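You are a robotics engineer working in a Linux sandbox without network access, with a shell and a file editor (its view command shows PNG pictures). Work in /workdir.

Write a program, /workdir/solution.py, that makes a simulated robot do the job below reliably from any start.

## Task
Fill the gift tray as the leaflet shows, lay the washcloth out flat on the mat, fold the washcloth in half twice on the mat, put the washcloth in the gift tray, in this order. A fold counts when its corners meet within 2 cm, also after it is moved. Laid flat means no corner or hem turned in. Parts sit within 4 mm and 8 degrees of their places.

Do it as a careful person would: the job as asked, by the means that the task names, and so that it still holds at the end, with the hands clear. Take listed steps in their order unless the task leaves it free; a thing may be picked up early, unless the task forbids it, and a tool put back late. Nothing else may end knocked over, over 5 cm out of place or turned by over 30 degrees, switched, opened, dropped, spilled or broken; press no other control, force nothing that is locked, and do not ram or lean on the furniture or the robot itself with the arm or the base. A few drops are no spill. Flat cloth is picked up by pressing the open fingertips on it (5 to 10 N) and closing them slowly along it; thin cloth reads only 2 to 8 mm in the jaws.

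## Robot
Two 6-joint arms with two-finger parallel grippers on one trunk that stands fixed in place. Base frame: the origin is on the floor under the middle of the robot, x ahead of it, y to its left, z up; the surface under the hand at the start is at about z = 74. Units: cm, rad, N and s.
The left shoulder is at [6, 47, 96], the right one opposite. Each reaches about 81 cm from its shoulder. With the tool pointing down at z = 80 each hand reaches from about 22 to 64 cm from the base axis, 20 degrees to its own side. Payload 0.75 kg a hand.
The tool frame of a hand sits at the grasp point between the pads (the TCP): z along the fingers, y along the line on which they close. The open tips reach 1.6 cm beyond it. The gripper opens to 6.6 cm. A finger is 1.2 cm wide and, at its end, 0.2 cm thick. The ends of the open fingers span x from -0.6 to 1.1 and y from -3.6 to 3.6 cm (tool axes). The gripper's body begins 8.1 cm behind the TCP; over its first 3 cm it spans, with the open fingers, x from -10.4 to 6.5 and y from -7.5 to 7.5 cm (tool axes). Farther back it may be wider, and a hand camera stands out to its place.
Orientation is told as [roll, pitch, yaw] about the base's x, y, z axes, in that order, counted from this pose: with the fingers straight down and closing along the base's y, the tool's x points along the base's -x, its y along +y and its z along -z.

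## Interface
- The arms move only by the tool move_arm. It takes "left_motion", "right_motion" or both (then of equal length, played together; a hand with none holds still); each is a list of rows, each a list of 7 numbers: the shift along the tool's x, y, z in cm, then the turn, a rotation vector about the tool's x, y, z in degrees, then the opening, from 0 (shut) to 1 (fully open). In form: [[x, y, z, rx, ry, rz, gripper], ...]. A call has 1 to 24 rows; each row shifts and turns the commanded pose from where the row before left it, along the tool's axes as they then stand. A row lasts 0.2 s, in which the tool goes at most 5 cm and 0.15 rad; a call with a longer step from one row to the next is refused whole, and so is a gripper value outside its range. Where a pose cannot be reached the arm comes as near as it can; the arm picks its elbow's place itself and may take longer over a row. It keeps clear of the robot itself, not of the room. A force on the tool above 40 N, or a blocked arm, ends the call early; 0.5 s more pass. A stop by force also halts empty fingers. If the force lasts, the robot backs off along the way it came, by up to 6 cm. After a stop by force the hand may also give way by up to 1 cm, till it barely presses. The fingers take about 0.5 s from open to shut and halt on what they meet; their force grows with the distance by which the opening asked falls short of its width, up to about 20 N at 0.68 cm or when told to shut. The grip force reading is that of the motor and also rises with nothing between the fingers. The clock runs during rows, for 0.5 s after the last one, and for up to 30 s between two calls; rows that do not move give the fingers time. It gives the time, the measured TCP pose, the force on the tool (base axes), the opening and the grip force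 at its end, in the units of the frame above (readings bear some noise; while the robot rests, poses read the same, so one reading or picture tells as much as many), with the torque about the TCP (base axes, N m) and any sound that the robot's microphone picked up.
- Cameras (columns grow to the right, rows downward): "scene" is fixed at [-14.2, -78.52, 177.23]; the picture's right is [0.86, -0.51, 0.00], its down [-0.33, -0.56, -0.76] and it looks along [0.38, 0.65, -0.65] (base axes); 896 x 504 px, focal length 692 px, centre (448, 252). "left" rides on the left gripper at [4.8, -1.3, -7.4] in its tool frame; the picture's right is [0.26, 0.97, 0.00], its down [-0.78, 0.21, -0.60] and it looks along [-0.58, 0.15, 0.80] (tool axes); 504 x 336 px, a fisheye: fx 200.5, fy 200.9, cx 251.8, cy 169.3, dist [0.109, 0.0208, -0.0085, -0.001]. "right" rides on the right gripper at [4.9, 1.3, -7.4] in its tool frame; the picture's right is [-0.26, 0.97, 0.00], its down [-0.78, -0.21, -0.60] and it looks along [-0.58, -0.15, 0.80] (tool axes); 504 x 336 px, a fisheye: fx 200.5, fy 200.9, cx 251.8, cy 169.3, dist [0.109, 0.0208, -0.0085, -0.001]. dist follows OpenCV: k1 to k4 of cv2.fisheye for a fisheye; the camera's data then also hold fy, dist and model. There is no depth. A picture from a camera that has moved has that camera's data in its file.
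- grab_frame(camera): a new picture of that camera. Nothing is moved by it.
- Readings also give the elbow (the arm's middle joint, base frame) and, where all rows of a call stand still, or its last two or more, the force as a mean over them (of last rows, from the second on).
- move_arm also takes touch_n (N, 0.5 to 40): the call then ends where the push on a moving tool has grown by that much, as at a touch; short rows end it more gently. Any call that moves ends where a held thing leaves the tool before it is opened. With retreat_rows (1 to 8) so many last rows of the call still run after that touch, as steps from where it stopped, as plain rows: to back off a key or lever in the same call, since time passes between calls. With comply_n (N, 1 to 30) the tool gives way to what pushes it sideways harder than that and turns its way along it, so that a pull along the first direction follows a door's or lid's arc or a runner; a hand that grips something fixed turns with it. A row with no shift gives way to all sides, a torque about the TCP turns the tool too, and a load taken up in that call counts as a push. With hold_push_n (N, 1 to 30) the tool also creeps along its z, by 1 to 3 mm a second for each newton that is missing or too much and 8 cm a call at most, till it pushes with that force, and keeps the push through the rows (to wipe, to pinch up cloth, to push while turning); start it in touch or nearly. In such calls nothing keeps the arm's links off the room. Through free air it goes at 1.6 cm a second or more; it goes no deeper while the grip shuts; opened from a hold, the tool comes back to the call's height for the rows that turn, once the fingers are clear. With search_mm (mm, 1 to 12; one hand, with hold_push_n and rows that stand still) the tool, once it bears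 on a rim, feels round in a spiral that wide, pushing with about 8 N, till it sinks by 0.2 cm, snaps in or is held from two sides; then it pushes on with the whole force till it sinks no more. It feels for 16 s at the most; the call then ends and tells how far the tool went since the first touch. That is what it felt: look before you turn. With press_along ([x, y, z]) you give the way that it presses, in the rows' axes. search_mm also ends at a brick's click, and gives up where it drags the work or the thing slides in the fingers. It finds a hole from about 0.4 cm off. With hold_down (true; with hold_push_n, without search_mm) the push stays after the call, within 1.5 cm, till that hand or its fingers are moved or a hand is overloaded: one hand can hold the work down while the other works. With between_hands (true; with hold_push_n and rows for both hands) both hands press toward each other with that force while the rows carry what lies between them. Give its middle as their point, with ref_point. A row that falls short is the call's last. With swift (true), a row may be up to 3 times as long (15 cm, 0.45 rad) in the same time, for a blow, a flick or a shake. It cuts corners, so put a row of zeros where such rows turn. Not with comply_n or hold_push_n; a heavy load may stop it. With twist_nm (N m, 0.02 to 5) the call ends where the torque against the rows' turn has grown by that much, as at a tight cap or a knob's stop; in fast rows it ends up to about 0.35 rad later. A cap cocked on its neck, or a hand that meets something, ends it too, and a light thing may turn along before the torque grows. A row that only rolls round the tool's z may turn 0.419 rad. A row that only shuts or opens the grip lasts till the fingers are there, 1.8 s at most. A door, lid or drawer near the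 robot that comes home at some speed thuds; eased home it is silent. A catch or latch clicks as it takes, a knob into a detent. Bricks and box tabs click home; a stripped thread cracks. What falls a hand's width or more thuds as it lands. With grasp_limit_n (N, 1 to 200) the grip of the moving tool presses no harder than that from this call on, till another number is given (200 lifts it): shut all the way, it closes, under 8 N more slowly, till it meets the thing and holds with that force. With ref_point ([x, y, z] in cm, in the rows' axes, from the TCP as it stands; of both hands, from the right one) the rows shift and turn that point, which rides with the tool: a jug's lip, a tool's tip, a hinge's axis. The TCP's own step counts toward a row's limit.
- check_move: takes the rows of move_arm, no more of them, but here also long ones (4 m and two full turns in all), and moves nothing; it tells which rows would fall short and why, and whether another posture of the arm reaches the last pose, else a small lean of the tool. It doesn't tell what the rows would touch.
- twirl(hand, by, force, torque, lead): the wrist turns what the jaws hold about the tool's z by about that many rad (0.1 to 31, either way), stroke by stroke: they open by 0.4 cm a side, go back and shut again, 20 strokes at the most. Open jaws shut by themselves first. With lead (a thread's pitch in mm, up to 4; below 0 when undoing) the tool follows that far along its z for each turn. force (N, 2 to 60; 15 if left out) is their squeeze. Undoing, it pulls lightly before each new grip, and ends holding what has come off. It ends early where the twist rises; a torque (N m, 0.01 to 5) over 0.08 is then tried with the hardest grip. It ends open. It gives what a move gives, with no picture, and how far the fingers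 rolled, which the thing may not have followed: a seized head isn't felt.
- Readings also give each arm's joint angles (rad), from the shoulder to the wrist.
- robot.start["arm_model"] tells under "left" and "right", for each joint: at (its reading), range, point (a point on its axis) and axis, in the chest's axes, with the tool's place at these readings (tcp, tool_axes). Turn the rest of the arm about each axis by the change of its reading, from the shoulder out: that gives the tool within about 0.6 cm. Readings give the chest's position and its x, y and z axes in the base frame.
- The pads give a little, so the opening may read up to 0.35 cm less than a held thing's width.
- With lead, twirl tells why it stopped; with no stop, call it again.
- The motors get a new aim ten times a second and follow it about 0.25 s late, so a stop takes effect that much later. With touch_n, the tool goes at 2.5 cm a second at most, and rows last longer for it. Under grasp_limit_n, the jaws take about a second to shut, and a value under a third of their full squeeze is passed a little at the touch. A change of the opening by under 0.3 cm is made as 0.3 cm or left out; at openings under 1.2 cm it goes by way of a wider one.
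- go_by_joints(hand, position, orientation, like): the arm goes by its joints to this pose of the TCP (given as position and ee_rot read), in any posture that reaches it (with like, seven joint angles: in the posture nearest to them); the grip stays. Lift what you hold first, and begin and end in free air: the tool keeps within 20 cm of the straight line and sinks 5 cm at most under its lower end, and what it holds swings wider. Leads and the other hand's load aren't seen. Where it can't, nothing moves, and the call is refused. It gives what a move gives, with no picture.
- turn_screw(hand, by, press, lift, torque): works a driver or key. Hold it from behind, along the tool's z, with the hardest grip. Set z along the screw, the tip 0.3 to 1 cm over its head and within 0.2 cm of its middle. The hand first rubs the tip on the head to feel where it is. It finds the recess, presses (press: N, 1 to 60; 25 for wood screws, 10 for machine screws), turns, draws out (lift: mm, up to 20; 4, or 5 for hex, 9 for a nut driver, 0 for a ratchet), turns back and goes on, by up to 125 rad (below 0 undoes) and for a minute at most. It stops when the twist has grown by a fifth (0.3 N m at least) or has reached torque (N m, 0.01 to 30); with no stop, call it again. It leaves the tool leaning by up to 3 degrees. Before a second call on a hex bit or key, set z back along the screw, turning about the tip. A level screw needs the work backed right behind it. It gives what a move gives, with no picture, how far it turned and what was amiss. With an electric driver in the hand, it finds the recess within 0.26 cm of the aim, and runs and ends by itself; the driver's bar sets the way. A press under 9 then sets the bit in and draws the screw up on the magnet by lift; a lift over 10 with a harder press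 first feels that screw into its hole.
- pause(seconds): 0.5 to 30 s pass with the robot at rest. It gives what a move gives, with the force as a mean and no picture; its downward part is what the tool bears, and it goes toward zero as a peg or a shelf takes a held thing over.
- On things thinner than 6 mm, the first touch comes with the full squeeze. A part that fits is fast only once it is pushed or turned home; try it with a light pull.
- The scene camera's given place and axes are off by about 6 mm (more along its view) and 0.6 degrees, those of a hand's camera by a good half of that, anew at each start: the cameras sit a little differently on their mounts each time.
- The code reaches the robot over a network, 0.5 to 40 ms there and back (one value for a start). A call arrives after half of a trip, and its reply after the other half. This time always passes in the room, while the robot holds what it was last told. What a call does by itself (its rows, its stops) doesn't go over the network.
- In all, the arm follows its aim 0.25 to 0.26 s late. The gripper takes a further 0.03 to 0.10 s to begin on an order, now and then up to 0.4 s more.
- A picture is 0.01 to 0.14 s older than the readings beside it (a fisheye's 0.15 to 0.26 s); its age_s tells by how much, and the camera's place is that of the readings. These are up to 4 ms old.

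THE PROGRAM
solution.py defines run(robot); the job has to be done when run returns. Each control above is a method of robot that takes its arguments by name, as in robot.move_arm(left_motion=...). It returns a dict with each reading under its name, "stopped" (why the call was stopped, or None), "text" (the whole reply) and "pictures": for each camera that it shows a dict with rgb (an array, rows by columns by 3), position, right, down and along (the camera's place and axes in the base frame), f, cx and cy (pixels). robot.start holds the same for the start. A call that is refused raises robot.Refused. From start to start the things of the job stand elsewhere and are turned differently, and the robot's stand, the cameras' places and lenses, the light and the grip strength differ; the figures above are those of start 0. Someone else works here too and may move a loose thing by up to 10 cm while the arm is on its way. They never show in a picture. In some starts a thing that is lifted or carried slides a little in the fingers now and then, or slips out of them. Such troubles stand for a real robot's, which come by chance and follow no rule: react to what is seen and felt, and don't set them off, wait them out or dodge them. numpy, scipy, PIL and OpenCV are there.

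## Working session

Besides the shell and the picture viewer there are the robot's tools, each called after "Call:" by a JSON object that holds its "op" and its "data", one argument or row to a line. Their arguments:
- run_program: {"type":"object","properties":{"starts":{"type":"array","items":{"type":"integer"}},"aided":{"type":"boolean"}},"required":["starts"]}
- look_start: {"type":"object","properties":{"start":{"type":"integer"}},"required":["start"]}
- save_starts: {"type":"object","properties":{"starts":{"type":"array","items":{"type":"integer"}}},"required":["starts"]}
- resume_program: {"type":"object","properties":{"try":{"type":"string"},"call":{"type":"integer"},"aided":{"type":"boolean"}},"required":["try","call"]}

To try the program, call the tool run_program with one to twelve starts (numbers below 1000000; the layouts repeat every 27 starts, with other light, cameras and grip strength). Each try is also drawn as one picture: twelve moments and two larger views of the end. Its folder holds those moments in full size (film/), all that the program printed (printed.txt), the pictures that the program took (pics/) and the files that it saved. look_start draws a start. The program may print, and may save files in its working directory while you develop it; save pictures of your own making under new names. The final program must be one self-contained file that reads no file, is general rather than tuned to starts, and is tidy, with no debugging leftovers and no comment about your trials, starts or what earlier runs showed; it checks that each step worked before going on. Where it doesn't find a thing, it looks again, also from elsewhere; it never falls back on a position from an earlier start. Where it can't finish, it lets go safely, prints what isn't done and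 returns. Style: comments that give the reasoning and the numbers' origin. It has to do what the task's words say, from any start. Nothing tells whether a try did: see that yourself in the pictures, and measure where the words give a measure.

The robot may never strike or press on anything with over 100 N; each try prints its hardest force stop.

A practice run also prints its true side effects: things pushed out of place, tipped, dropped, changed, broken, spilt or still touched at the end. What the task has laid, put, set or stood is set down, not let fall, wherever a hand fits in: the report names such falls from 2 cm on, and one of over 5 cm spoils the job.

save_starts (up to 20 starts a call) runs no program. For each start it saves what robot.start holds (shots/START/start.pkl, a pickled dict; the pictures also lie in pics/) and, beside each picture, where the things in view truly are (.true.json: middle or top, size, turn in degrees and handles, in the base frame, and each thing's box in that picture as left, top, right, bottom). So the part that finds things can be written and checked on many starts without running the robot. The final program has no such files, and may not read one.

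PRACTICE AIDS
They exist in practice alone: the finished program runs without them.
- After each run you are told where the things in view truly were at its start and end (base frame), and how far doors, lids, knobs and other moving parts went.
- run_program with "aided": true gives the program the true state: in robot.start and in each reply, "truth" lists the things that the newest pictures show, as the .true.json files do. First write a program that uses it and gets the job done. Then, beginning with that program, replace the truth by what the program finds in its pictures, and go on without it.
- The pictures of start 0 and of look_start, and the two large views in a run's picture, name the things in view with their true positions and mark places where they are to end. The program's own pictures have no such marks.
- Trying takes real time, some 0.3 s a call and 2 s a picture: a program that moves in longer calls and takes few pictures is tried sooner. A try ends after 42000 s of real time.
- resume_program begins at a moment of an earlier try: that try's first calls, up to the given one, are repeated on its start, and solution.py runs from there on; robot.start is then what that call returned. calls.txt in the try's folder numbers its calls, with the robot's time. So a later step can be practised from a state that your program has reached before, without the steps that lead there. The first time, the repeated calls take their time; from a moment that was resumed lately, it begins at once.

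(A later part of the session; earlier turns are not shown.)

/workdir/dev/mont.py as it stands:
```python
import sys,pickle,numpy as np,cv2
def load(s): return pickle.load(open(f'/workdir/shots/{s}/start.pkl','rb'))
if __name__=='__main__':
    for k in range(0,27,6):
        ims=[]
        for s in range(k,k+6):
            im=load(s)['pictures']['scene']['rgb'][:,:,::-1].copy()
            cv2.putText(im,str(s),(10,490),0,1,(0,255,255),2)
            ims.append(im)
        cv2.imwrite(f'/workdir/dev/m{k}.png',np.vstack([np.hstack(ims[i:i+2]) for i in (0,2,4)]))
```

```bash
cd /workdir && cat dev/e12.py && cat dev/t_mock12.py && cat dev/build.sh && cat dev/log.py dev/xc.py
```

```text
# ---- skewed first fold, one-hand second fold, carries: experiments ----
LIMIT = 470
class TimeUp(Exception): pass
def cloth_truth():
    w = LOG.truth['washcloth']; return apply(G, w['own_corners']), w['lies_open']
def report(tag, **k):
    C, o = cloth_truth(); LOG.note('state', name=tag, C=C, open=o, B=apply(G, LOG.truth['washcloth']['corners']), centre=apply(G, LOG.truth['washcloth']['centre']), **k); return C
def gaps(C): return np.sort(cdist(C[:, :2], C[:, :2])[np.triu_indices(4, 1)]).round(2)
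_see = Spreader.see_cloth
def see_cloth(self):
    if LOG.time > LIMIT and not self.late: raise TimeUp()
    n = LOG.n; o = _see(self); LOG.note('outline', first=n, points=o.points, real=o.real, truth=cloth_truth()); report('seen'); return o
Spreader.see_cloth = see_cloth
Folder.late = False
def stage(self, tag, arm=None, **k):
    arm = arm or self.folding_arm(); report(tag, tip=tips_of(arm.tool), w=arm.width, F=arm.force, lean=round(lean_of(arm.tool)), **k)
Folder.stage = stage
ARCS = [((-21, 8), (-15, 10.5), (-7.9, 9.5), (-4.1, 6), (-2.6, 2.6)), ((-21, 8.5), (-15, 11.8), (-7.5, 10.3), (-3.8, 6.3), (-2.6, 2.6))]
def close_ups(p, diag):
    corner = cloth_truth()[0].mean(0)
    for turn in (-30, 30):
        yaw = bearing(-diag) + turn
        for arm in sorted(p.arms, key=lambda arm: abs(wrap(bearing(-diag) - arm.azimuth(corner)))):
            M = arm.viewing(corner, 17, yaw, 0, 42)
            if M is not None and lean_of(M) < 25 and tips_of(M)[2] > MAT_TOP + 3.2:
                p.rise(p.other(arm)); p.make_way(p.other(arm), pose((0, -arm.side * 30, 0))); p.go({arm: [M]}, openings={arm: FULL_OPEN}); p.look(arm); report('closeup'); break
def carry(p, way, out, kind):
    arm = p.right; C = cloth_truth()[0]; corner = np.r_[((C @ way).max() * way + (C @ out).max() * out)[:2], MAT_TOP]; diag = unit(way + out)
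    if norm((corner - arm.shoulder)[:2]) > 62 and norm((corner - p.left.shoulder)[:2]) < 60: arm = p.left
    p.rise(p.other(arm)); p.rise(arm); p.make_way(p.other(arm), pose((0, -arm.side * 30, 0)))
    st = lambda tag: p.stage(tag, arm, kind=kind)
    if kind == 0:
        point = corner - 2.5 * diag; plan = p.easiest_pinch(arm, point, np.cross(UP, diag), FULL_OPEN)
        if plan is None: return
        M, yaw = plan; length, outward, low = 19.0, diag, 0.3
        def at(point, tilt): return p.carrying(arm, point, yaw)
        p.go({arm: [p.above(arm, M)]}, openings={arm: FULL_OPEN}); p.look(arm); st('cbefore')
        p.go({arm: [raised(M, 3.2)]}, 15); p.go({arm: [raised(M, 2.4)]}, 5); p.go({arm: [p.bearing_down(arm, M, FULL_OPEN, MAT_TOP + 0.15)]}, 4, free=False); st('cpressed')
    else:
        steps = ((6.6, 10), (4.4, 15), (2.4, 24)) if kind == 3 else ((5.6, 12), (3.7, 17), (2.0, 26))
        outward = diag if kind == 3 else out; edge = corner - (0, 4, 7.5, 0)[kind] * way
        point = edge - (steps[0][0] / 2 - (0.0 if kind == 3 else 0.6)) * outward; length, low = (16.5 if kind == 3 else 11.5), 1.5
        def at(point, tilt): return p.scooping(arm, point, -outward, tilt)
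        p.go({arm: [at(point + 12 * UP, 0)]}, openings={arm: steps[0][0]}); p.look(arm); st('cbefore')
        M = at(point, steps[0][1]); p.go({arm: [raised(M, 3.6)]}, 15); p.go({arm: [raised(M, 2.6)]}, 5)
        for W, tilt in steps:
            p.go({arm: [p.bearing_down(arm, at(point, tilt), W, MAT_TOP)]}, 4, openings={arm: W}, free=False); st('cpressed')
    p.grip(arm, 0); st('cshut')
    def path(drag): return [at(point + along * outward + height * UP, tilt) for along, height, tilt in ((-length - drag, length + 4.5, 5), (1 - length - drag / 2, length - 0.5, 10), (-length / 3, length / 2 + 0.5, 20), (-1.0, 2.5 + low / 2, 25), (0, low, 25))]
    p.go({arm: path(-1)[::-1][1:]}, 12); st('chang'); LOG.grab_frame(camera='scene')
    p.go({arm: path(2)}, 10); st('claid')
    p.grip(arm, FULL_OPEN); st('copened'); shift = (kind > 0) * 1.5 * outward
    p.go({arm: [arm.leaning(shifted(arm.tool, shift + z * UP), TIPS) for z in (2.5, 11)]}, 12); st('cdone'); LOG.grab_frame(camera='scene'); p.look(arm)
def unfold(p, out):
    C = cloth_truth()[0]; tip = Tip(0, C[np.argmax(C[:, 2])] - 3.5 * out, out, (90, 90)); p.inside_tip = lambda tip, inset: np.r_[(tip.point - 0.6 * out)[:2], MAT_TOP + 1.2]
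    def take_tip(arm, pinch):
        p.press_and_close({arm: pinch.tool})
        if arm.width < 0.12: raise Lost('unfold missed')
        return tips_of(pinch.tool)
    p.take_tip = take_tip
    try:
        options = [(o.cost, k, arm, o) for k, arm in enumerate(p.arms) for o in p.pinches(arm, tip)[:1]]
        if options: say('UNFOLD'); p.lay_from_one(*min(options)[2:])
    finally: del p.inside_tip, p.take_tip
def cloth_main(p, lay):
    count = ORDER.index(lay) if lay in ORDER else lay
    for turn in itertools.count():
        p.late = False; corners = p.spread(); report('FLAT'); p.late = True; p.arc = lambda: ARCS[(count + turn) % 2]
        try:
            p.fold_once(corners)
            o = p.find_cloth(); corners, stray = o.box(); C = report('fold1', corners=corners, stray=stray, points=o.points, side=p.folding_arm().side, arc=(count + turn) % 2)
            if gaps(C)[1] > 4.5: raise Lost('bad fold 1')
            corner, way, out = p.fold_again(corners); LOG.grab_frame(camera='scene')
            o = p.find_cloth(); report('fold2', points=o.points, d=way, h=-out); close_ups(p, unit(way + out))
            for k in range(3):
                if gaps(cloth_truth()[0])[-1] > 3.6: break
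                carry(p, way, out, (count + 3 * turn + k) % 4)
                if k == 1: close_ups(p, unit(way + out))
            if LOG.time > LIMIT - 80: return
            unfold(p, unit(way + out))
        except Lost as e:
            say('LOST', e); p.put_down()
ORDER = [1, 2, 4, 10, 11, 13, 15, 19, 26]
def main(robot):
    global G
    p = Folder(robot); p.mat, views = calibrate(p); lay = layout()
    LOG.note('cal', mat=p.mat, errors={a.name: a.errors for a in p.arms}, mounts={a.name: a.mounts for a in p.arms})
    G = p.mat @ inv(upright(*LOG.truth['mat']['top'], 0))
    p.take_stock(views); audit(p, 'stock'); p.persist(p.things[TRAY], p.clear_mat)
    p.cloth_at = p.cloth_points.mean(0); p.cloth_points = np.zeros((0, 3))
    try: cloth_main(p, lay)
    except TimeUp: pass
run = logged(main)
"""Kinematic mock of the cloth loop: reach problems and exceptions."""
import sys,os,time; sys.path.insert(0,'/workdir/dev'); sys.path.insert(0,'/workdir'); os.chdir('/tmp')
import solution as S, numpy as np, traceback, cv2
from mock import Mock
Real=S.Outline
class Fake(Real):
    def __init__(s,poly):
        P=np.c_[poly,np.full(len(poly),74.45)]; P=np.r_[P,P[:1]]; L=np.r_[0,np.cumsum(S.norm(np.diff(P,axis=0)))]; m=np.arange(0,L[-1],S.CELL)
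        s.points=S.gaussian_filter1d(np.array([np.interp(m,L,a) for a in P.T]).T,1.2,axis=0,mode='wrap'); s.real=np.ones(len(m),bool); s.middle=s.points.mean(0); s.area=cv2.contourArea(np.float32(poly))
def rect(c,a,b,yaw=0): return S.apply(S.upright(c[0],c[1],74.45,yaw),S.rectangle(0,0,a,b,0))
_rep=S.report
for n in [int(a) for a in sys.argv[1:]] or S.ORDER:
    m=Mock(S,n); S.LOG=S.Logged(m); S.G=np.eye(4); p=S.Folder(S.LOG); p.mat=S.upright(*S.LOG.truth['mat']['top'],0); S.LIMIT=330
    for a in p.arms: a.lag={1:np.zeros(6),-1:np.zeros(6)}; a.lose_aim()
    T=p.things; T[S.TRAY].settle(S.tpose('tray'),None); 'card rest' in S.LOG.truth and T[S.REST].settle(S.tpose('card rest'),None)
    sh=p.tray_shift(); T[S.TRAY].settle(S.shifted(T[S.TRAY].pose,sh),None); T[S.INSERT].settle(S.tpose('insert'),None)
    m.held={'left':1.0,'right':1.0}; ev=[f'mat {p.mat[0,3]:.0f},{p.mat[1,3]:.0f}']; t0=time.process_time()
    def look(a): a.view=S.View(m.start['pictures'][a.name],a.tool@a.mount(),a); a.view.balance(np.array([150.,180,150])); return a.view
    p.look=look; p.still_there=lambda *a:True
    st=dict(size=(29.7,29.7,9),at=None,C=np.zeros((4,3)))
    def poly():
        a,b,y=st['size']; return rect(p.cloth_at if st['at'] is None else st['at'],a,b,y)
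    def outline(views,area,*a):
        o=Fake(poly()[:,:2])
        if len(views)==1 and st['size'][1]==29.8:
            o.real=(views[0].at(views[0].clear,o.points)>0.99)&(np.abs(o.points[:,:2]-np.mean(area,0))<9).all(1); ev.append(f'real{o.real.sum()}')
        return o
    S.Outline=outline
    S.cloth_truth=lambda:(st['C'].copy(),1.0)
    S.LOG.truth['washcloth']=dict(corners=[[0,0,0]]*4,centre=[0,0,0]); m.tr[:]=[a for a in m.tr if a['name']!='washcloth']
    def report(tag,**k):
        if tag in('pressed','down','cshut'): ev.append(f"{tag}{k.get('kind','')}:{k['lean']}{np.round(k['tip'][:2]).tolist()}")
        if tag=='closeup': ev.append('cu')
        if tag=='goal': st['C'][:]=k['goal']+(0,0,1.2)
        if tag=='released': st['size']=(15.3,15.3,0)
        return _rep(tag,**k)
    S.report=report
    sp=p.span; p.span=lambda:min(sp(),26.6); mb=p.move_both
    def move_both(paths,*a,**k):
        for arm,path in paths.items():
            for M in path:
                if p.clashes(M,S.hand_solids(3,0.2),p.obstacles()): ev.append(f'CLASH{arm.name[0]}{M[:3,3].round()}')
                if arm.meets_plate(M): ev.append(f'PLATE{arm.name[0]}{M[:3,3].round()}')
                if S.apply(M,S.HAND_CORNERS[S.HAND_CORNERS[:,2]<-2])[:,2].min()<74.8: ev.append('LOW')
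        r=mb(paths,*a,**k)
        if p.hands_meet({}) and abs(p.left.tool[2,3]-p.right.tool[2,3])<20: ev.append(f'MEET{p.left.tool[:3,3].round()}{p.right.tool[:3,3].round()}')
        return r
    p.move_both=move_both
    def after(name,size):
        f=getattr(p,name)
        def g(*a,**k):
            st['at']=None; r=f(*a,**k); st['size']=size or st['size']; st['C']*=0; return r
        setattr(p,name,g)
    after('fold_once',(15.3,29.8,0)); after('slide',(29.7,29.7,1)); after('lay_from_one',(14,33,60)); after('lay_from_two',(29.7,29.7,8))
    p.cloth_at=p.cloth_centre()+(2.5,0,0)
    try: S.cloth_main(p,n)
    except S.TimeUp: pass
    except Exception: ev.append(traceback.format_exc()[-700:])
    print(n,' '.join(ev).replace('.0',''),'t',round(m.t),'cpu',round(time.process_time()-t0),[e[1]['text'] for e in S.LOG.log if e[0]=='note' and e[1].get('text','')[:4] in('LOST',)],flush=True)
#!/bin/bash
cd /workdir; cat src/[a-y]_*.py dev/log.py dev/xc.py "$@" > solution.py; python3 -c "import ast;ast.parse(open('solution.py').read())" && python3 -m pyflakes solution.py 2>/dev/null | head


# ---- development only: logging wrapper ----
import pickle, traceback, time
np.set_printoptions(precision=2, suppress=True, linewidth=200)
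class Logged:
    def __init__(s, robot):
        s.r = robot; s.start = robot.start; s.Refused = robot.Refused; s.log = [('start', {}, robot.start)]
        s.truth = {a['name'] + ('_goal' if 'top' in a and a['name'] == 'gift tray' else ''): a for a in robot.start.get('truth') or []}
        s.time = 0; s.n = 0
    def __getattr__(s, name):
        f = getattr(s.r, name)
        def g(**k):
            r = f(**k); s.n += 1; s.log.append((name, k, r)); s.time = r.get('time', s.time)
            for a in r.get('truth') or []:
                s.truth[a['name'] + ('_goal' if 'top' in a and a['name'] == 'gift tray' else '')] = a
            if r.get('stopped'): s.note('say', text='STOP ' + str(r['stopped']))
            if 'out of reach' in r['text']: s.note('say', text='SHORT ' + str([l for l in r['text'].split(chr(10)) if 'out of reach' in l]))
            return r
        return g
    def note(s, tag, **k): s.log.append(('note', dict(tag=tag, n=s.n, time=s.time, **k), {}))
    def save(s): pickle.dump(s.log, open('log.pkl', 'wb'))
LOG = None
_look = Body.look
def _logged_look(self, arm):
    v = _look(self, arm)
    LOG.note('view', arm=arm.name, q=v.q, errors=arm.errors.copy(), mounts=list(arm.mounts), width=arm.width, camera=v.camera, tool=v.tool, colour=self.table_colour[arm.name])
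    return v
Body.look = _logged_look
def say(*a): LOG.note('say', text=' '.join(map(str, a)))
def logged(main):
    def run(robot):
        global LOG
        LOG = Logged(robot); t0 = time.time()
        try: main(LOG)
        except Exception as e: LOG.note('say', text=traceback.format_exc()); print('EXC', repr(e))
        finally:
            LOG.save(); print('sim', LOG.time, 'real', round(time.time() - t0), 'cpu', round(time.process_time()))
    return run
def TP(name):
    a = LOG.truth[name]; return upright(*a['centre'], a.get('yaw', 0))
# ---- shared aided helpers ----
LAYOUT = {(37.8,-21.3):0,(40.0,-38.2):1,(42.8,-43.3):2,(38.8,-28.6):3,(55.7,-30.6):4,(45.0,-24.3):5,(36.4,-34.5):6,(44.0,-43.5):7,(47.2,-35.2):8,(44.5,-37.8):9,(44.6,-36.6):10,(34.9,-35.0):11,(55.2,-41.1):12,(52.0,-37.7):13,(40.7,-28.6):14,(43.8,-26.4):15,(46.8,-44.6):16,(45.4,-29.7):17,(37.3,-45.2):18,(37.4,-45.6):19,(45.6,-44.9):20,(45.2,-51.8):21,(45.4,-45.3):22,(44.0,-23.1):23,(54.1,-34.1):24,(39.1,-32.8):25,(44.0,-46.5):26}
def layout():
    c = LOG.truth['gift tray']['centre'][:2]
    return LAYOUT[min(LAYOUT, key=lambda k: norm(np.array(k) - c))]
def near(yaw, to, period=180): return to + wrap(yaw - to, period)
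def viewing(arm, point, distance, yaw, tilt=0.0, ahead=8.0):
    point = np.array(point, float)
    for t in range(int(tilt), 80, 3):
        M = arm.hand(point, yaw, t)
        d = M[:3, :3] @ np.array([-np.sin(np.radians(ahead)), 0, np.cos(np.radians(ahead))])
        M[:3, 3] = point - distance * d - M[:3, :3] @ arm.mount()[:3, 3]
        if arm.solve(M) is not None: return M
    raise Trouble('no view')
def start_aided(robot):
    global G, MAT
    b = Body(robot); MAT, views = calibrate(b)
    LOG.note('cal', mat=MAT, errors={a.name: a.errors for a in b.arms}, mounts={a.name: a.mounts for a in b.arms})
    G = MAT @ inv(upright(*LOG.truth['mat']['top'], 0))
    return b
def scene(b, tag, show=True):
    if b.moved: b.pause()
    b.robot.grab_frame(camera='scene'); w = LOG.truth['washcloth']; LOG.note('scene', name=tag)
    C = apply(G, w['own_corners'])
    if show: say(tag, (C - MAT[:3, 3]).round(1).tolist(), w['lies_open'])
    return C
TN={'tray':'gift tray','insert':'wooden insert','candle':'lavender candle','bottle':'bath salts bottle','lip balm':'lip balm','soap':'honey soap','card':'gift card','card rest':'card rest'}
def tpose(name):
    a = LOG.truth[TN[name]]; return G @ upright(*a['centre'], a['yaw']) @ pose((0, 0, -a['size'][2] / 2))
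def audit(p, tag):
    o = []
    for t in p.known():
        if TN[t.name] in LOG.truth:
            e = to_six(inv(tpose(t.name)) @ t.pose); o.append(f'{t.name[:6]} {e[0]:.2f},{e[1]:.2f},{e[2]:.2f},{np.degrees(e[5]):.0f}d')
    say('audit', tag, ' | '.join(o))
_refit = Bench.refit
def refit(self, thing, view, *a):
    ok = _refit(self, thing, view, *a)
    if TN[thing.name] in LOG.truth and LOG.truth[TN[thing.name]].get('tilt', 0) < 3:
        e = to_six(inv(tpose(thing.name)) @ thing.pose); say('   vs truth', e[:3], round(np.degrees(e[5]), 1))
    return ok
Bench.refit = refit
```

```bash
cd /workdir && cat src/f_tray.py && sed -n 1,140p src/b_view.py
```

```text
# ---------------------------------------------------------------------------
# Filling the tray
# ---------------------------------------------------------------------------

GIFTS = (SOAP, CANDLE, BOTTLE, BALM)
CLOTH_PLACE = np.array([0.0, -3.3, TRAY_FLOOR])   # the middle of the tray's free part


class Packer(Bench):
    """Steps 1 to 5 of the leaflet."""

    def take_stock(self, views):
        """Finds all the rigid things, and the room that the cloth takes."""
        views = self.survey() + views
        low, high = self.area()
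        tray, rest, card = (self.things[shape] for shape in (TRAY, REST, CARD))
        for shape in (TRAY, INSERT) + GIFTS:
            if not self.spot(self.things[shape], views, (low, high)):
                # From afar a bright picture may wash a gift out against the tray's floor.
                self.find(self.things[shape], apply(tray.pose, [(0, -5, 0), (0, 5, 0)]) if shape in GIFTS else ())
        # The tray looks the same from both ends, but the gifts leave the insert's bay free.
        if np.mean([apply(inv(tray.pose), self.things[shape].middle)[1] for shape in GIFTS]) > 0:
            places = {shape: self.things[shape].pose for shape in GIFTS}
            tray.settle(tray.pose @ upright(0, 0, 0, 180), None)
            for shape, place in places.items():
                self.things[shape].settle(place, self.things[shape].carrier)
        for shape in GIFTS:
            self.face(self.things[shape], yaw_of(tray.pose))
        # The rest is of the tray's wood, so it is sought beside the tray.
        if not self.spot(rest, views, ((low[0], tray.points[:, 1].max() + 2), high)):
            self.find(rest)
        # The card stands 0.8 cm above the rest's foot, with its print (its -y) to the front.
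        self.face(rest, -90)
        card.settle(rest.pose @ pose((0, 0, 0.8)), rest)
        self.cloth_points = cloth_hull(views, (low, high))

    @staticmethod
    def face(thing, yaw):
        """Of the turns of a standing thing that look alike, takes the nearest to a yaw."""
        if thing.pose[2, 2] > 0.9:
            change = yaw - yaw_of(thing.pose)
            turn = change - (wrap(change, thing.shape.period) if thing.shape.period else 0)
            thing.settle(thing.pose @ upright(0, 0, 0, turn), thing.carrier)

    def tray_shift(self):
        """The least shift that takes the tray off the mat, leaves a hand room between the mat
        and the gifts, and brings all that is to be done in the tray within easy reach, but
        takes it no nearer to the leaflet behind the mat."""
        tray, arm = self.things[TRAY].pose, self.right
        outline = apply(tray, TRAY.edges(None)[::3, :3])
        work = apply(tray, [(-8.3, 10.2, 0), (8.3, 10.2, 0), (-5, -8, 0), (5, -8, 0)])

        def depth_behind_mat(points):
            return points[np.abs(points[:, 1] - self.mat[1, 3]) < 36, 0].max(initial=0)

        def off_mat(points):
            return np.abs(apply(inv(self.mat), points)[:, :2]).max(1).min() - MAT_HALF

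        def cost(shift):
            reach = norm((work + shift - arm.shoulder)[:, :2])
            faults = [2.5 - off_mat(outline + shift), 9 - off_mat(work[:2] + shift),
                      28 - reach.min(), reach.max() - 55, 27 - (work + shift)[:, 0].min(),
                      depth_behind_mat(outline + shift) - max(56, depth_behind_mat(outline)),
                      self.area()[0][1] - (outline + shift)[:, 1].min()]
            return norm(shift) + 10 * np.maximum(faults, 0).sum()

        return min(level_grid((-14, -28), (12, 8), 1.0, 0.0).reshape(-1, 3), key=cost)

    def clear_mat(self):
        """Draws the tray aside by its wall, if it is in the way or out of reach."""
        tray, arm = self.things[TRAY], self.right
        shift = self.tray_shift()
        say("tray shift", shift)
        if norm(shift) < 1.5:
            return
        shift = shift + unit(shift)   # the arm trails, and the tray may turn a little
        points, way = self.obstacles(tray), tray.pose[:3, :3].T @ unit(shift)
        choices = []
        for *point, dx, dy, _ in polyline(rectangle(0, 0, 20.6, 27.0, TRAY_RIM - 1.2), 0.5):
            beside_stop = abs(point[1] - 6.9) < 2
            if beside_stop or min(10.3 - abs(point[0]), 13.5 - abs(point[1]), key=lambda gap: gap < 0.1) < 2:
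                continue
            for flip in (90, 270):
                grip = Grip(np.array(point), bearing((dx, dy)) + flip, 0.6, 2.6)
                M = tray.pose @ grip.tool
                # Drawn along a line through its middle, the tray does not turn.
                cost = abs(np.cross(point, way)[2]) + 3 * (point @ way < 0) + abs(wrap(yaw_of(M) - 180)) / 200
                choices.append((cost, len(choices), grip, M))
        for _, _, grip, M in sorted(choices):
            if arm.can(M, backed(M, 4), shifted(M, shift)) and not self.clashes(M, hand_solids(grip.opening, 0.3), points):
                break
        else:
            raise Trouble("the tray cannot be drawn off the mat")
        self.drag(arm, tray, grip, shift)
        if norm(self.tray_shift()) > 2.5:
            raise Lost("the tray is not yet clear of the mat")

    def drag(self, arm, thing, grip, shift, limit=200):
        """Draws a thing, with what it stands in, over the table."""
        target = self.close_on(arm, thing, grip, limit)
        self.move(arm, shifted(target, shift), speed=6, free=False)
        base = thing.carrier or thing
        base.settle(shifted(base.pose, (arm.tool - target)[:3, 3] * (1, 1, 0)), None)
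        self.let_go(arm, thing, thing.carrier)
        self.find(base)

    def shoving(self, thing, place, way, gap):
        """The pose in which both fingertips are about to push a block across its length:
        in the insert's widest pocket, or else behind it. They lean so that the hand stays on
        the side away from the robot's plate."""
        wall = (*POCKETS[SOAP], 0) if thing.shape is INSERT else (0, 0, 0)
        wall = apply(place, wall) + way * (1.15 if thing.shape is INSERT else -thing.shape.size[1] / 2)
        outward = way * np.sign(way[0])
        point = wall - way * (0.65 + gap) + UP * (thing.shape.size[2] - 0.9)
        return self.left.hand(point, bearing(outward), 20, bearing(-outward), TIPS)

    def shove(self, thing, goal):
        arm = self.left
        way = thing.pose[:3, 1] * np.sign(thing.pose[:3, 1] @ (goal - thing.pose)[:3, 3])
        self.travel(arm, raised(self.shoving(thing, thing.pose, way, 0.5), 4), 3.6)
        if not self.refit(thing, self.look(arm)):
            raise Lost(f"the {thing.name} is no longer where it was")
        way = thing.pose[:3, 1] * np.sign(thing.pose[:3, 1] @ way)
        start, end = self.shoving(thing, thing.pose, way, 0.5), shifted(thing.pose, (goal - thing.pose)[:3, 3] @ way * way)
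        self.move(arm, raised(start, 1.6), speed=8)
        self.creep(arm, raised(start, 1.4), TIPS, 0.15, 2)
        # Fingers that land on the block's top draw it along by friction.
        self.move(arm, start, speed=2, free=False, touch_n=9)
        self.move(arm, raised(self.shoving(thing, end, way, -0.4), min(0.5, arm.tool[2, 3] - start[2, 3])), speed=5, free=False)
        self.move(arm, shifted(arm.tool, -0.4 * way), shifted(arm.tool, 5 * UP - 0.4 * way), speed=10)
        thing.settle(end, None)
        self.find(thing)

    def free_at(self, thing, place, margin):
        """Whether a thing would stand there with so much room round it."""
        points = np.vstack([self.obstacles(thing, *self.riders(thing)), self.cloth_points])
        own = apply(place, thing.shape.points[::7])
        return cdist(own[:, :2], points[:, :2]).min() > margin

    def meeting_place(self, arm, thing, stance, next_grip):
        """A free place between the arms where one of them can set a thing down in a
        stance, so that both this grip and the next are easy; None if there is none."""
        def stretch(spot):
            return max(norm(spot - side.shoulder[:2]) for side in self.arms) + 8 / (spot[0] - 26)

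        found = []
        for x, y in sorted(itertools.product(range(30, 47, 4), range(-16, 9, 4)), key=stretch):
            for turn in (0, 30, -30, 60, -60, 90, -90, 120, -120, 150, -150, 180):
                place = upright(x, y, self.floor((x, y, 0)), yaw_of(thing.pose) + turn) @ stance
                first = self.free_at(thing, place, 3.5) and self.best_grip(arm, thing, thing.pose, place)
                second = first and next_grip(place)
                if second:
                    found.append((first.cost + second.cost + abs(turn) / 300, len(found), place))
                    if found[-1][0] < 0.8:
                        return place
            if len(found) > 5:
                break
        return min(found)[2] if found else None

    def carry(self, arm, thing, goal):
        if thing.carrier is not arm:
            self.take(arm, thing, goal)
        self.set_down(arm, thing, goal)

    def within_reach(self, thing, place, outward):
        """Moves a place away from the robot till the left hand could grip a thing
        there from above, and a little more, since a pushed thing falls short."""
        grip = Grip(UP * GRIPS[thing.shape][0][0], 90, 0, 0).tool
        for step in np.arange(0, 12, 0.5):
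            M = shifted(place, outward * (step - 0.8))
            if any(self.left.can(M @ upright(0, 0, 0, turn) @ grip) for turn in (0, 180)):
                break
        return shifted(place, outward * step)

    def off_plate(self, thing):
        """Gets the insert or the rest out from beside the plate, where no hand can close on it."""
        arm, outward = self.left, thing.pose[:3, 1] * np.sign(thing.pose[0, 1])
        place = self.within_reach(thing, shifted(thing.pose, outward * 1.5), outward)
        if thing.shape is REST:
            # There is no room for the fingers behind it, but its card can be held. The grip is
            # gentle and low, or the rest would tip, and by the faces as soon as they are in reach.
            card, shift = self.things[CARD], (place - thing.pose)[:3, 3]
            options = [Grip(UP * 2.7, closing + flip, width, opening, tilt) for _, closing, width, opening in GRIPS[CARD]
                       for tilt in (0, 15, -15, 25, -25) for flip in (0, 180)]
            for grip in options:
                M = card.pose @ grip.tool
                if arm.can(shifted(M, -0.7 * outward), backed(M, 7), shifted(M, shift)):
                    return self.drag(arm, card, grip, shift, 8)
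            raise Trouble("the card rest cannot be reached")
        grip = self.best_grip(arm, thing, place)
        in_the_way = self.clashes(self.shoving(thing, place, outward, 0), hand_solids(3.6, 1.5), self.obstacles(thing))
        if in_the_way or not (self.free_at(thing, place, 1.5) and grip and grip.cost < 2.5):
            self.persist(self.things[REST], lambda: self.bring(CARD))
        if not self.best_grip(arm, thing, thing.pose):
            self.shove(thing, place)

    def stand_up(self, thing):
        """Stands a fallen gift up. The hand has to lean by 45 degrees before and after,
        so a gift that lies among other things is first laid down in the open."""
        def erect(place):
            middle = apply(place, thing.shape.middle)
            turn = rot(unit(np.cross(place[:3, 2], UP)) * np.arccos(place[2, 2]))
            return pose((*middle[:2], self.floor(middle)), turn @ place[:3, :3])

        def next_grip(place):
            return self.best_grip(self.right, thing, place, erect(place))

        if thing.carrier is not None or not next_grip(thing.pose):
            stance = max(thing.shape.stances, key=lambda M: abs(M[2, :3] @ thing.pose[2, :3]))
            if stance[2, :3] @ thing.pose[2, :3] < 0:   # it lies on the opposite side
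                stance = stance @ upright(0, 0, 0, 180)
            arms = [arm for arm in (self.right, self.left) if self.best_grip(arm, thing, thing.pose)]
            place = self.meeting_place(arms[0], thing, stance, next_grip) if arms else None
            if place is None:
                raise Lost(f"the fallen {thing.name} cannot be gripped")
            self.carry(arms[0], thing, place)
            self.find(thing)
        self.carry(self.right, thing, erect(thing.pose))
        self.find(thing)

    def bring(self, shape):
        """Passes a part on till the right hand can take it straight to its seat.
        The card cannot stand alone, so it comes in its rest."""
        thing, goal = self.things[shape], self.things[TRAY].pose @ BAY
        goal = goal if shape is INSERT else goal @ SEATS[shape]
        load = thing.carrier if thing.carrier is self.things[REST] else thing
        if shape in GIFTS and lean_of(thing.pose) > 60 and thing.carrier not in self.arms:
            self.stand_up(thing)

        def last_grip(place):
            return self.best_grip(self.right, thing, place @ inv(load.pose) @ thing.pose, goal)

        grip = thing.carrier is self.right or last_grip(load.pose)
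        if grip is True or grip and grip.cost < 3.5:
            return
        if load.shape is REST and self.rest_home is None:
            self.rest_home = load.pose
        for _ in range(3 if load.shape in (INSERT, REST) and load.carrier is None else 0):
            if not any(self.best_grip(arm, load, load.pose) for arm in self.arms):
                self.off_plate(load)
        for arm in [load.carrier] if load.carrier in self.arms else self.arms:
            place = self.best_grip(arm, load, load.pose) and self.meeting_place(arm, load, np.eye(4), last_grip)
            if place is not None:
                return self.carry(arm, load, place)
        raise Lost(f"the {thing.name} cannot be brought within reach")

    def seated(self, shape, views):
        """Whether pictures show a part level, down in its seat and within 3 mm of its middle.
        The insert may have drawn the tray along; there is no other place within 1.2 cm
        where it could lie on the tray's floor."""
        thing, host = self.things[shape], self.things[TRAY if shape is INSERT else INSERT]
        seat = host.pose @ SEATS[shape]
        M, share, _ = max((fit_shape(shape, seat, views, self.known(thing), reach, (0.5, 0.5, 0.3, 0.03, 0.03, 0.1))
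                           for reach in (5.0, 12.0)), key=lambda fit: fit[1])
        miss = to_six(inv(seat) @ M)
        say("seated", shape.name, miss * [1, 1, 1, 57, 57, 57], round(share, 2))
        return (share > LEAST_SHARE.get(shape, 0.4) and norm(miss[:2]) < (1.2 if shape is INSERT else 0.3)
                and abs(miss[2]) < 0.45 and norm(miss[3:]) < np.radians(6))

    def pack(self, shape):
        """Takes a part with the right hand and puts it into its seat."""
        arm, thing, tray = self.right, self.things[shape], self.things[TRAY]
        host = tray if shape is INSERT else self.things[INSERT]
        self.bring(shape)
        if thing.carrier is not arm:
            if shape is INSERT:
                self.find(tray)   # once it is held, the insert hides most of the tray
            self.origin = thing.pose
            self.take(arm, thing, host.pose @ SEATS[shape])
        depth, tries = (TRAY_RIM - TRAY_FLOOR, 1) if shape is INSERT else (POCKET_DEPTH, 8 if shape is CARD else 4)
        if not self.fit_in(arm, thing, host, SEATS[shape], depth, tries):
            if shape is not CARD:   # the card cannot stand by itself
                self.set_down(arm, thing, self.origin)
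            raise Lost(f"the {thing.name} would not go into the {host.name}")
        # From above, a leaning part looks much like an upright one, so it is seen from the side too.
        views = [self.look(arm)]
        for side in (-8, 8):
            aside = arm.leaning(shifted(arm.tool, side * host.pose[:3, 1] + 2 * UP))
            if len(views) < 2 and arm.can(aside):
                self.travel(arm, aside)
                views.append(self.look(arm))
        for again in (False, True):
            if again:
                views = self.views_of(arm, thing.middle, 22)
            if host is not tray and views:
                self.refit(host, views[0])
            thing.seated = bool(views) and self.seated(shape, views)
            if thing.seated:
                self.refit(self.things[INSERT], views[0])
                return
        raise Lost(f"the {thing.name} is not in its seat")

    def return_rest(self):
        """Puts the rest back where it stood; the last bit toward the plate it is pushed."""
        rest, home = self.things[REST], self.rest_home
        if home is not None and norm((rest.pose - home)[:2, 3]) > 6.5:
            outward = home[:3, 1] * np.sign(home[0, 1])
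            self.carry(self.left, rest, self.within_reach(rest, home, outward))
        if home is not None and norm((rest.pose - home)[:2, 3]) > 2.5:
            self.shove(rest, home)

    def fill_tray(self):
        things = self.things
        self.rest_home = self.origin = None
        self.persist(things[TRAY], self.clear_mat)
        for shape in (INSERT, CARD) + GIFTS:
            self.persist(things[shape], lambda: self.pack(shape))
        self.persist(things[REST], self.return_rest)


# ---------------------------------------------------------------------------
# Pictures
# ---------------------------------------------------------------------------

def finger_solids(width, margin=0.0):
    """Convex hulls of both fingers in the tool frame, as half spaces
    (normal, offset): a taper and the knuckle, fitted to their outlines."""
    solids = []
    for side in (1, -1):
        gap = width / 2
        taper = [[0, -side, 0, -gap], [0, 0, 1, TIP], [1, 0, 0.11, 1.4], [-1, 0, 0.13, 0.65],
                 [0, side, 0.38, gap + 0.86], [0, 0, -1, 7]]
        knuckle = [[0, -side, 0, -gap - 0.5], [0, side, 0, gap + 3.9], [0, 0, 1, -3.0],
                   [1, 0, -0.28, 2.97], [-1, 0, 0, 2.2], [0, 0, -1, 9]]
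        solids += [np.array(solid, float) + [0, 0, 0, margin] for solid in (taper, knuckle)]
    return solids


def entry(origin, directions, solid):
    """How far rays go till they enter a convex solid (inf where they miss it)."""
    rate = directions @ solid[:, :3].T
    t = (solid[:, 3] - solid[:, :3] @ origin) / np.where(np.abs(rate) < 1e-9, 1e-9, rate)
    near, far = np.where(rate < 0, t, 0).max(-1), np.where(rate >= 0, t, np.inf).min(-1)
    return np.where(near < far, near, np.inf)


def sample(image, pixels):
    """Bilinear values at an array of (column, row); zero outside the image."""
    flat = np.float32(pixels).reshape(-1, 2)
    padded = np.pad(flat, ((0, -len(flat) % 1024 + 1024), (0, 0))).reshape(-1, 1024, 2)
    values = cv2.remap(np.float32(image), padded, None, cv2.INTER_LINEAR)
    return values.reshape(-1, *image.shape[2:])[:len(flat)].reshape(pixels.shape[:-1] + image.shape[2:])


def disc(radius):
    return cv2.getStructuringElement(cv2.MORPH_ELLIPSE, (2 * radius + 1,) * 2)


class View:
    """One picture of a hand's fisheye camera and where it was taken from."""

    def __init__(self, picture, camera, arm):
        self.rgb = np.float32(picture["rgb"])
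        self.focal = np.array([picture["f"], picture["fy"]])
        self.centre = np.array([picture["cx"], picture["cy"]])
        self.bend = np.r_[picture["dist"][::-1], 1.0]
        self.camera, self.arm, self.q, self.tool = camera, arm, arm.q.copy(), arm.tool
        rows, columns = self.rgb.shape[:2]
        self.pixels = np.stack(np.meshgrid(np.arange(columns), np.arange(rows)), -1)
        # Usable pixels: inside the lens circle, above the gripper's rail (which
        # crosses the lowest 45 rows) and clear of the fingers.
        coarse = self.pixels[::2, ::2]
        mount = arm.mount()
        directions = self.own_rays(coarse) @ mount[:3, :3].T
        fingers = np.any([np.isfinite(entry(mount[:3, 3], directions, solid))
                          for solid in finger_solids(arm.width, 0.08)], axis=0)
        self.fingers = cv2.resize(np.uint8(fingers), (columns, rows), interpolation=cv2.INTER_NEAREST) > 0
        self.lens = (norm(self.pixels - self.centre) < 245) & (self.pixels[..., 1] < rows - 45)
        self.clear = self.lens & ~self.fingers

    @property
    def eye(self):
        return self.camera[:3, 3]

    def own_rays(self, pixels):
        flat = (np.asarray(pixels, float) - self.centre) / self.focal
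        bent = angle = np.maximum(norm(flat), 1e-9)
        for _ in range(10):
            angle = bent / np.polyval(self.bend, np.minimum(angle, 1.4) ** 2)
        return np.concatenate([flat * (np.sin(angle) / bent)[..., None], np.cos(angle)[..., None]], -1)

    def rays(self, pixels):
        return self.own_rays(pixels) @ self.camera[:3, :3].T

    def project(self, points):
        local = apply(inv(self.camera), points)
        off_axis = np.maximum(norm(local[..., :2]), 1e-9)
        angle = np.arctan2(off_axis, local[..., 2])
        bent = angle * np.polyval(self.bend, np.minimum(angle, 1.4) ** 2)
        return self.centre + self.focal * local[..., :2] * (bent / off_axis)[..., None]

    def on_level(self, pixels, z):
        """Where the pixels' rays meet the height z (far off if they never do)."""
        rays = self.rays(pixels)
        return self.eye + rays * ((z - self.eye[2]) / np.minimum(rays[..., 2], -1e-3))[..., None]

    def at(self, image, points):
        return sample(image, self.project(points))

    def find_table_colour(self):
        """The table is the commonest bright hue within the arms' reach."""
        floor = self.on_level(self.pixels, TABLE)
        near = self.clear & (np.abs(floor[..., 0] - 42) < 22) & (np.abs(floor[..., 1]) < 60)
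        colours = cv2.blur(self.rgb, (5, 5))[near] + 1
        colours = colours[colours[:, 1] > 1.04 * colours[:, 0]]
        greenness = colours[:, 1] ** 2 / (colours[:, 0] * colours[:, 2])
        return np.median(colours[greenness > np.percentile(greenness, 90) ** 0.7], axis=0)

    def balance(self, table_colour):
        """Takes out the camera's cast by the table's colour. In logs of red/green and
        blue/green, grey then lies at (0.18, 0.12) and each colour on a ray from it."""
        self.smooth = cv2.GaussianBlur(self.rgb, (0, 0), 0.8)
        logs = np.log((self.smooth + 2) / (table_colour + 2))
        red, blue = logs[..., 0] - logs[..., 1] - 0.18, logs[..., 2] - logs[..., 1] - 0.12
        # In a bright picture red is the first to clip; it may then be up to 30 % higher.
        clipped = (self.smooth[..., 0] > 250) & (self.smooth[..., 2] < 225)
        red = red + np.log([1.0, 1.15, 1.3], dtype=np.float32)[:, None, None] * clipped
        self.hue, self.chroma, self.light = np.degrees(np.arctan2(blue, red)), np.hypot(red, blue), logs[..., 1]
        self.masks = {}

    def mask(self, colour):
        if colour not in self.masks:
            hue, spread, weakest, strongest, darkest, lightest = COLOURS[colour]
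            fits = (np.abs(wrap(self.hue - hue)) <= spread) & (self.chroma >= weakest) & (self.chroma < strongest)
            fits = fits.any(0) & (self.light > darkest) & (self.light < lightest)
            if colour == "white":   # where red has clipped, pale wood differs from white only in blue
                fits = np.where(self.smooth[..., 0] > 250, self.smooth[..., 2] > 248, fits)
            self.masks[colour] = fits & self.clear
        return self.masks[colour]

    def moved_to(self, tool):
        """This picture's frame at another pose of the hand, to foresee what it would show."""
        view = copy.copy(self)
        view.tool, view.camera = tool, tool @ self.arm.mount()
        return view


# Hue and its spread, then the ranges of chroma and of light (log, against the
# table), measured on the things in bright and dim light.
COLOURS = {
    "table": (-146, 30, 0.11, 0.4, -0.75, 9),
    "mat": (140, 35, 0.05, 0.4, -9, -0.2),
    "cloth": (-18, 14, 0.24, 9, -1.5, 9),
    "walnut": (-43, 10, 0.26, 9, -1.9, 0),
    "wood": (-67, 15, 0.1, 0.5, -1.0, 9),
    "any wood": (-57, 25, 0.1, 9, -1.9, 9),   # the tray with the insert in it
    "yellow": (-86, 16, 0.36, 9, -0.8, 9),
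    "purple": (58, 16, 0.18, 9, -1.2, 9),
```

```bash
cd /workdir && cat dev/t_traylay.py; cat dev/mock.py; cat dev/e7.py; sed -n 1,97p src/c_shapes.py
```

```text
import sys,os,time; sys.path.insert(0,'/workdir/dev'); sys.path.insert(0,'/workdir'); os.chdir('/tmp')
import solution as S, numpy as np
from mock import Mock
for n in range(27):
    m=Mock(S,n); S.LOG=S.Logged(m); S.G=np.eye(4); p=S.Folder(S.LOG); p.mat=S.upright(*S.LOG.truth['mat']['top'],0)
    T=p.things; T[S.TRAY].settle(S.tpose('tray'),None)
    sh=p.tray_shift(); T[S.TRAY].settle(S.shifted(T[S.TRAY].pose,sh),None); T[S.INSERT].settle(T[S.TRAY].pose@S.BAY,T[S.TRAY])
    for g in S.GIFTS+(S.CARD,): T[g].settle(T[S.INSERT].pose@S.SEATS[g],T[S.INSERT])
    P=T[S.TRAY].pose; arm=p.right; out=[]
    for s in (1,-1):
        way=P[:3,:3]@S.unit(np.array([s,-1.0,0])); r=[]
        for ins in (2.2,4.7):
            end=S.apply(P,S.CLOTH_PLACE)+(10.9-1.2-ins)*way
            for flip in (0,180):
                yaw=S.bearing(way)+flip
                path=p.carry_path(end,way,yaw,21.5-ins,1.5); path.insert(0,arm.leaning(S.raised(path[0],5),S.TIPS))
                can=''.join('.' if arm.can(M) else 'X' for M in path); cl=''.join('.' if p.clear_of_things(M,3.0) else 'C' for M in path[-2:])
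                q=arm.solve(path[-1]); r.append(f"{can}{cl}{'' if q is None else round(q[5],1)}")
            r.append('P' if p.corner_pinch(end,way) else '-')
        out.append(f"way{S.bearing(way):.0f} end{end[:2].round()} "+' '.join(r))
    print(n,S.apply(P,S.CLOTH_PLACE)[:2].round(),'yaw',round(S.yaw_of(P)),' | '.join(out))
"""Kinematics-only stand-in for the robot: catches exceptions and reach problems offline."""
import sys; sys.path.insert(0,'/workdir/dev')
import numpy as np
from mont import load; from truth import truth
from scipy.spatial.transform import Rotation as Rot
class Mock:
    class Refused(Exception): pass
    def __init__(s,S,n):
        s.S=S; s.start=dict(load(n%27)); t=truth(n); s.tr=[dict(a,name=k.replace('_goal','')) for k,a in t.items()]; s.start['truth']=s.tr
        s.arms={h:S.Arm(h,s.start) for h in ('left','right')}; s.cmd={h:a.nominal(a.q) for h,a in s.arms.items()}; s.t=0; s.w={h:6.6 for h in s.arms}; s.hook=None; s.held={}
    def reply(s):
        r=dict(stopped=None,text='',time=s.t,truth=s.tr,pictures={})
        for h,a in s.arms.items():
            M=a.nominal(a.q); r[h+'_position']=M[:3,3].tolist(); r[h+'_ee_rot']=Rot.from_matrix(M[:3,:3]@s.S.DOWN_AXES).as_euler('xyz').tolist()
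            r[h+'_joint angles']=np.insert(a.q,2,0).tolist(); r[h+'_contact_force']=[0,0,0]; r[h+'_gripper_width']=max(s.w[h],s.held.get(h,0.4)); r[h+'_gripper_force']=10
        return r
    def move_arm(s,left_motion=None,right_motion=None,**k):
        for h,rows in (('left',left_motion),('right',right_motion)):
            if rows is None: continue
            assert 1<=len(rows)<=24; a=s.arms[h]; n=len(rows)
            for r in rows:
                assert np.linalg.norm(r[:3])<=5 and np.linalg.norm(np.radians(r[3:6]))<=0.15 or np.allclose(r[3:5],0),r
                s.cmd[h]=s.cmd[h]@s.S.from_six(np.r_[r[:3],np.radians(r[3:6])]); a.q=a.invert(s.cmd[h],a.q); s.w[h]=r[6]*6.6
                e=np.linalg.norm(s.S.to_six(s.S.inv(a.nominal(a.q))@s.cmd[h]))
                if e>0.1 or (a.q<a.range[:,0]).any() or (a.q>a.range[:,1]).any() or abs(a.q[3])>1.5 or a.q[4]<0.12: print('   !!',h,s.cmd[h][:3,3].round(),'e',round(e,2),a.q.round(2))
        s.t+=0.2*n+0.5; return s.reply()
    def pause(s,seconds): s.t+=seconds+0.5; return s.reply()
    def grab_frame(s,camera):
        if s.hook: s.hook(s)
        return dict(stopped=None,text='',truth=s.tr,pictures={})
def main(robot):
    global G
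    p = Packer(robot); p.mat, views = calibrate(p)
    LOG.note('cal', mat=p.mat, errors={a.name: a.errors for a in p.arms}, mounts={a.name: a.mounts for a in p.arms})
    G = p.mat @ inv(upright(*LOG.truth['mat']['top'], 0))
    p.take_stock(views); audit(p, 'stock')
    p.fill_tray(); audit(p, 'end')
run = logged(main)


# ---------------------------------------------------------------------------
# The things' shapes, measured in close pictures. Each has its origin in the
# middle of its foot, x along its length.
# ---------------------------------------------------------------------------

def ring(x, y, radius, z, count=32):
    """Points of a circle, each with its tangent."""
    angles = np.arange(count) * 2 * np.pi / count
    cos, sin, zero = np.cos(angles), np.sin(angles), np.zeros(count)
    return np.c_[x + radius * cos, y + radius * sin, zero + z, -sin, cos, zero]


def lattice(low, high, spacing=0.6):
    axes = [np.linspace(a, b, int((b - a) / spacing) + 2) for a, b in zip(low, high)]
    return np.stack(np.meshgrid(*axes), -1).reshape(-1, 3)


def box_solid(low, high):
    return np.r_[np.c_[np.eye(3), high], np.c_[-np.eye(3), -np.array(low)]]


class Block:
    """A box-shaped part: its solid, points that fill it, its corners and edges."""

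    def __init__(self, colour, length, width, height, x=0.0, y=0.0):
        foot, top = (rectangle(x, y, length, width, z) for z in (0.0, height))
        self.colour, self.corners = colour, np.r_[foot, top]
        self.solid, self.points = box_solid(foot[0], top[2]), lattice(foot[0], top[2])
        self.lines = np.vstack([polyline(foot), polyline(top)] + [polyline(pair, closed=False) for pair in zip(foot, top)])

    def edges(self, eye):
        return self.lines


class Drum:
    """A round part; the edges of its sides depend on where it is seen from."""

    def __init__(self, colour, diameter, low, high):
        self.colour, self.radius, self.ends = colour, diameter / 2, (low, high)
        self.rims = np.vstack([ring(0, 0, self.radius, z) for z in self.ends])
        self.corners = self.rims[:, :3]
        sides = np.c_[ring(0, 0, 1, 0, 16)[:, :3], np.full(16, 0.98 * self.radius)]
        self.solid = np.r_[sides, [[0, 0, 1, high], [0, 0, -1, -low]]]
        self.points = np.vstack([ring(0, 0, radius, z, 16)[:, :3] for z in np.linspace(low, high, 8)
                                 for radius in (self.radius, self.radius / 2)])

    def edges(self, eye):
        half = np.degrees(np.arccos(min(1.0, self.radius / (norm(eye[:2]) + 1e-9))))
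        feet = [self.radius * heading(bearing(eye) + turn) for turn in (half, -half)]
        return np.vstack([self.rims] + [polyline([foot + UP * z for z in self.ends], 0.2, False) for foot in feet])


class Shape:
    """`parts` are convex; `lines` are edges beyond (or, with own_edges off, in place
    of) theirs. `period` is the turn after which it looks the same, 0 if round."""

    def __init__(self, name, parts, period, lines=(), own_edges=True, topples=False):
        self.name, self.parts, self.period = name, parts, period
        self.lines, self.own_edges = list(lines), own_edges
        self.points = np.vstack([part.points for part in parts])
        self.low, self.high = self.points.min(0), self.points.max(0)
        self.size, self.middle = self.high - self.low, (self.low + self.high) / 2
        # The ways in which it can rest, each with its middle over the origin.
        turns = [(0, 0, 0)] + [(0, 90, 0)] * topples + [(90, 0, 0)] * (topples and period > 0)
        self.stances = []
        for turn in turns:
            R = rot(np.radians(turn))
            self.stances.append(pose(UP * (np.abs(R) @ self.size)[2] / 2 - R @ self.middle, R))

    def edges(self, eye):
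        return np.vstack([part.edges(eye) for part in self.parts if self.own_edges] + self.lines)


TRAY_FLOOR, TRAY_RIM, INSERT_TOP, POCKET_DEPTH = 0.5, 2.4, 3.0, 1.6
TRAY = Shape("tray", [Block("any wood", 21.2, 27.6, TRAY_FLOOR)]
             + [Block("any wood", 0.6, 27.6, TRAY_RIM, x=x) for x in (-10.3, 10.3)]
             + [Block("any wood", 21.2, 0.6, TRAY_RIM, y=y) for y in (-13.5, 13.5)]
             + [Block("any wood", 0.6, 0.6, TRAY_RIM, x, 6.9) for x in (-9.7, 9.7)], 180, own_edges=False,
             lines=[polyline(rectangle(0, 0, *size), 0.4)
                    for size in ((21.2, 27.6, 0), (21.2, 27.6, TRAY_RIM), (20.0, 26.4, TRAY_RIM))])
CANDLE = Shape("candle", [Drum("purple", 4.2, 0, 5.0)], 0, topples=True)
BOTTLE = Shape("bottle", [Drum("pink", 3.2, 0, 5.5), Drum(None, 2.4, 6.0, 7.2)], 0, topples=True)
BALM = Shape("lip balm", [Drum("blue", 1.6, 0, 4.6), Drum("white", 1.7, 4.6, 6.4)], 0, topples=True)
SOAP = Shape("soap", [Block("yellow", 6.0, 2.2, 4.8)], 180, topples=True)
CARD = Shape("card", [Block("white", 6.0, 0.25, 7.0)], 180)
REST = Shape("card rest", [Block("wood", 7.4, 3.2, 2.6)], 180)
# Where the leaflet puts the parts: the insert behind the tray's two stops with
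# its slot toward the end wall, and the gifts in the pockets of the insert.
BAY = pose((0, 10.2, TRAY_FLOOR))
POCKETS = {CARD: (-1.07, 1.65), SOAP: (-1.07, -1.0), CANDLE: (-7.16, 0.0), BOTTLE: (4.58, 0.0), BALM: (8.25, 0.0)}
INSERT = Shape("insert", [Block("walnut", 19.8, 5.8, INSERT_TOP)], 360, lines=[
    polyline(rectangle(*POCKETS[CARD], 6.15, 0.35, INSERT_TOP)),
    polyline(rectangle(*POCKETS[SOAP], 6.15, 2.35, INSERT_TOP)),
    *(ring(*POCKETS[shape], radius, INSERT_TOP) for shape, radius in ((CANDLE, 2.175), (BOTTLE, 1.68), (BALM, 0.93)))])
SEATS = {shape: pose((*place, INSERT_TOP - POCKET_DEPTH)) for shape, place in POCKETS.items()} | {INSERT: BAY}
```

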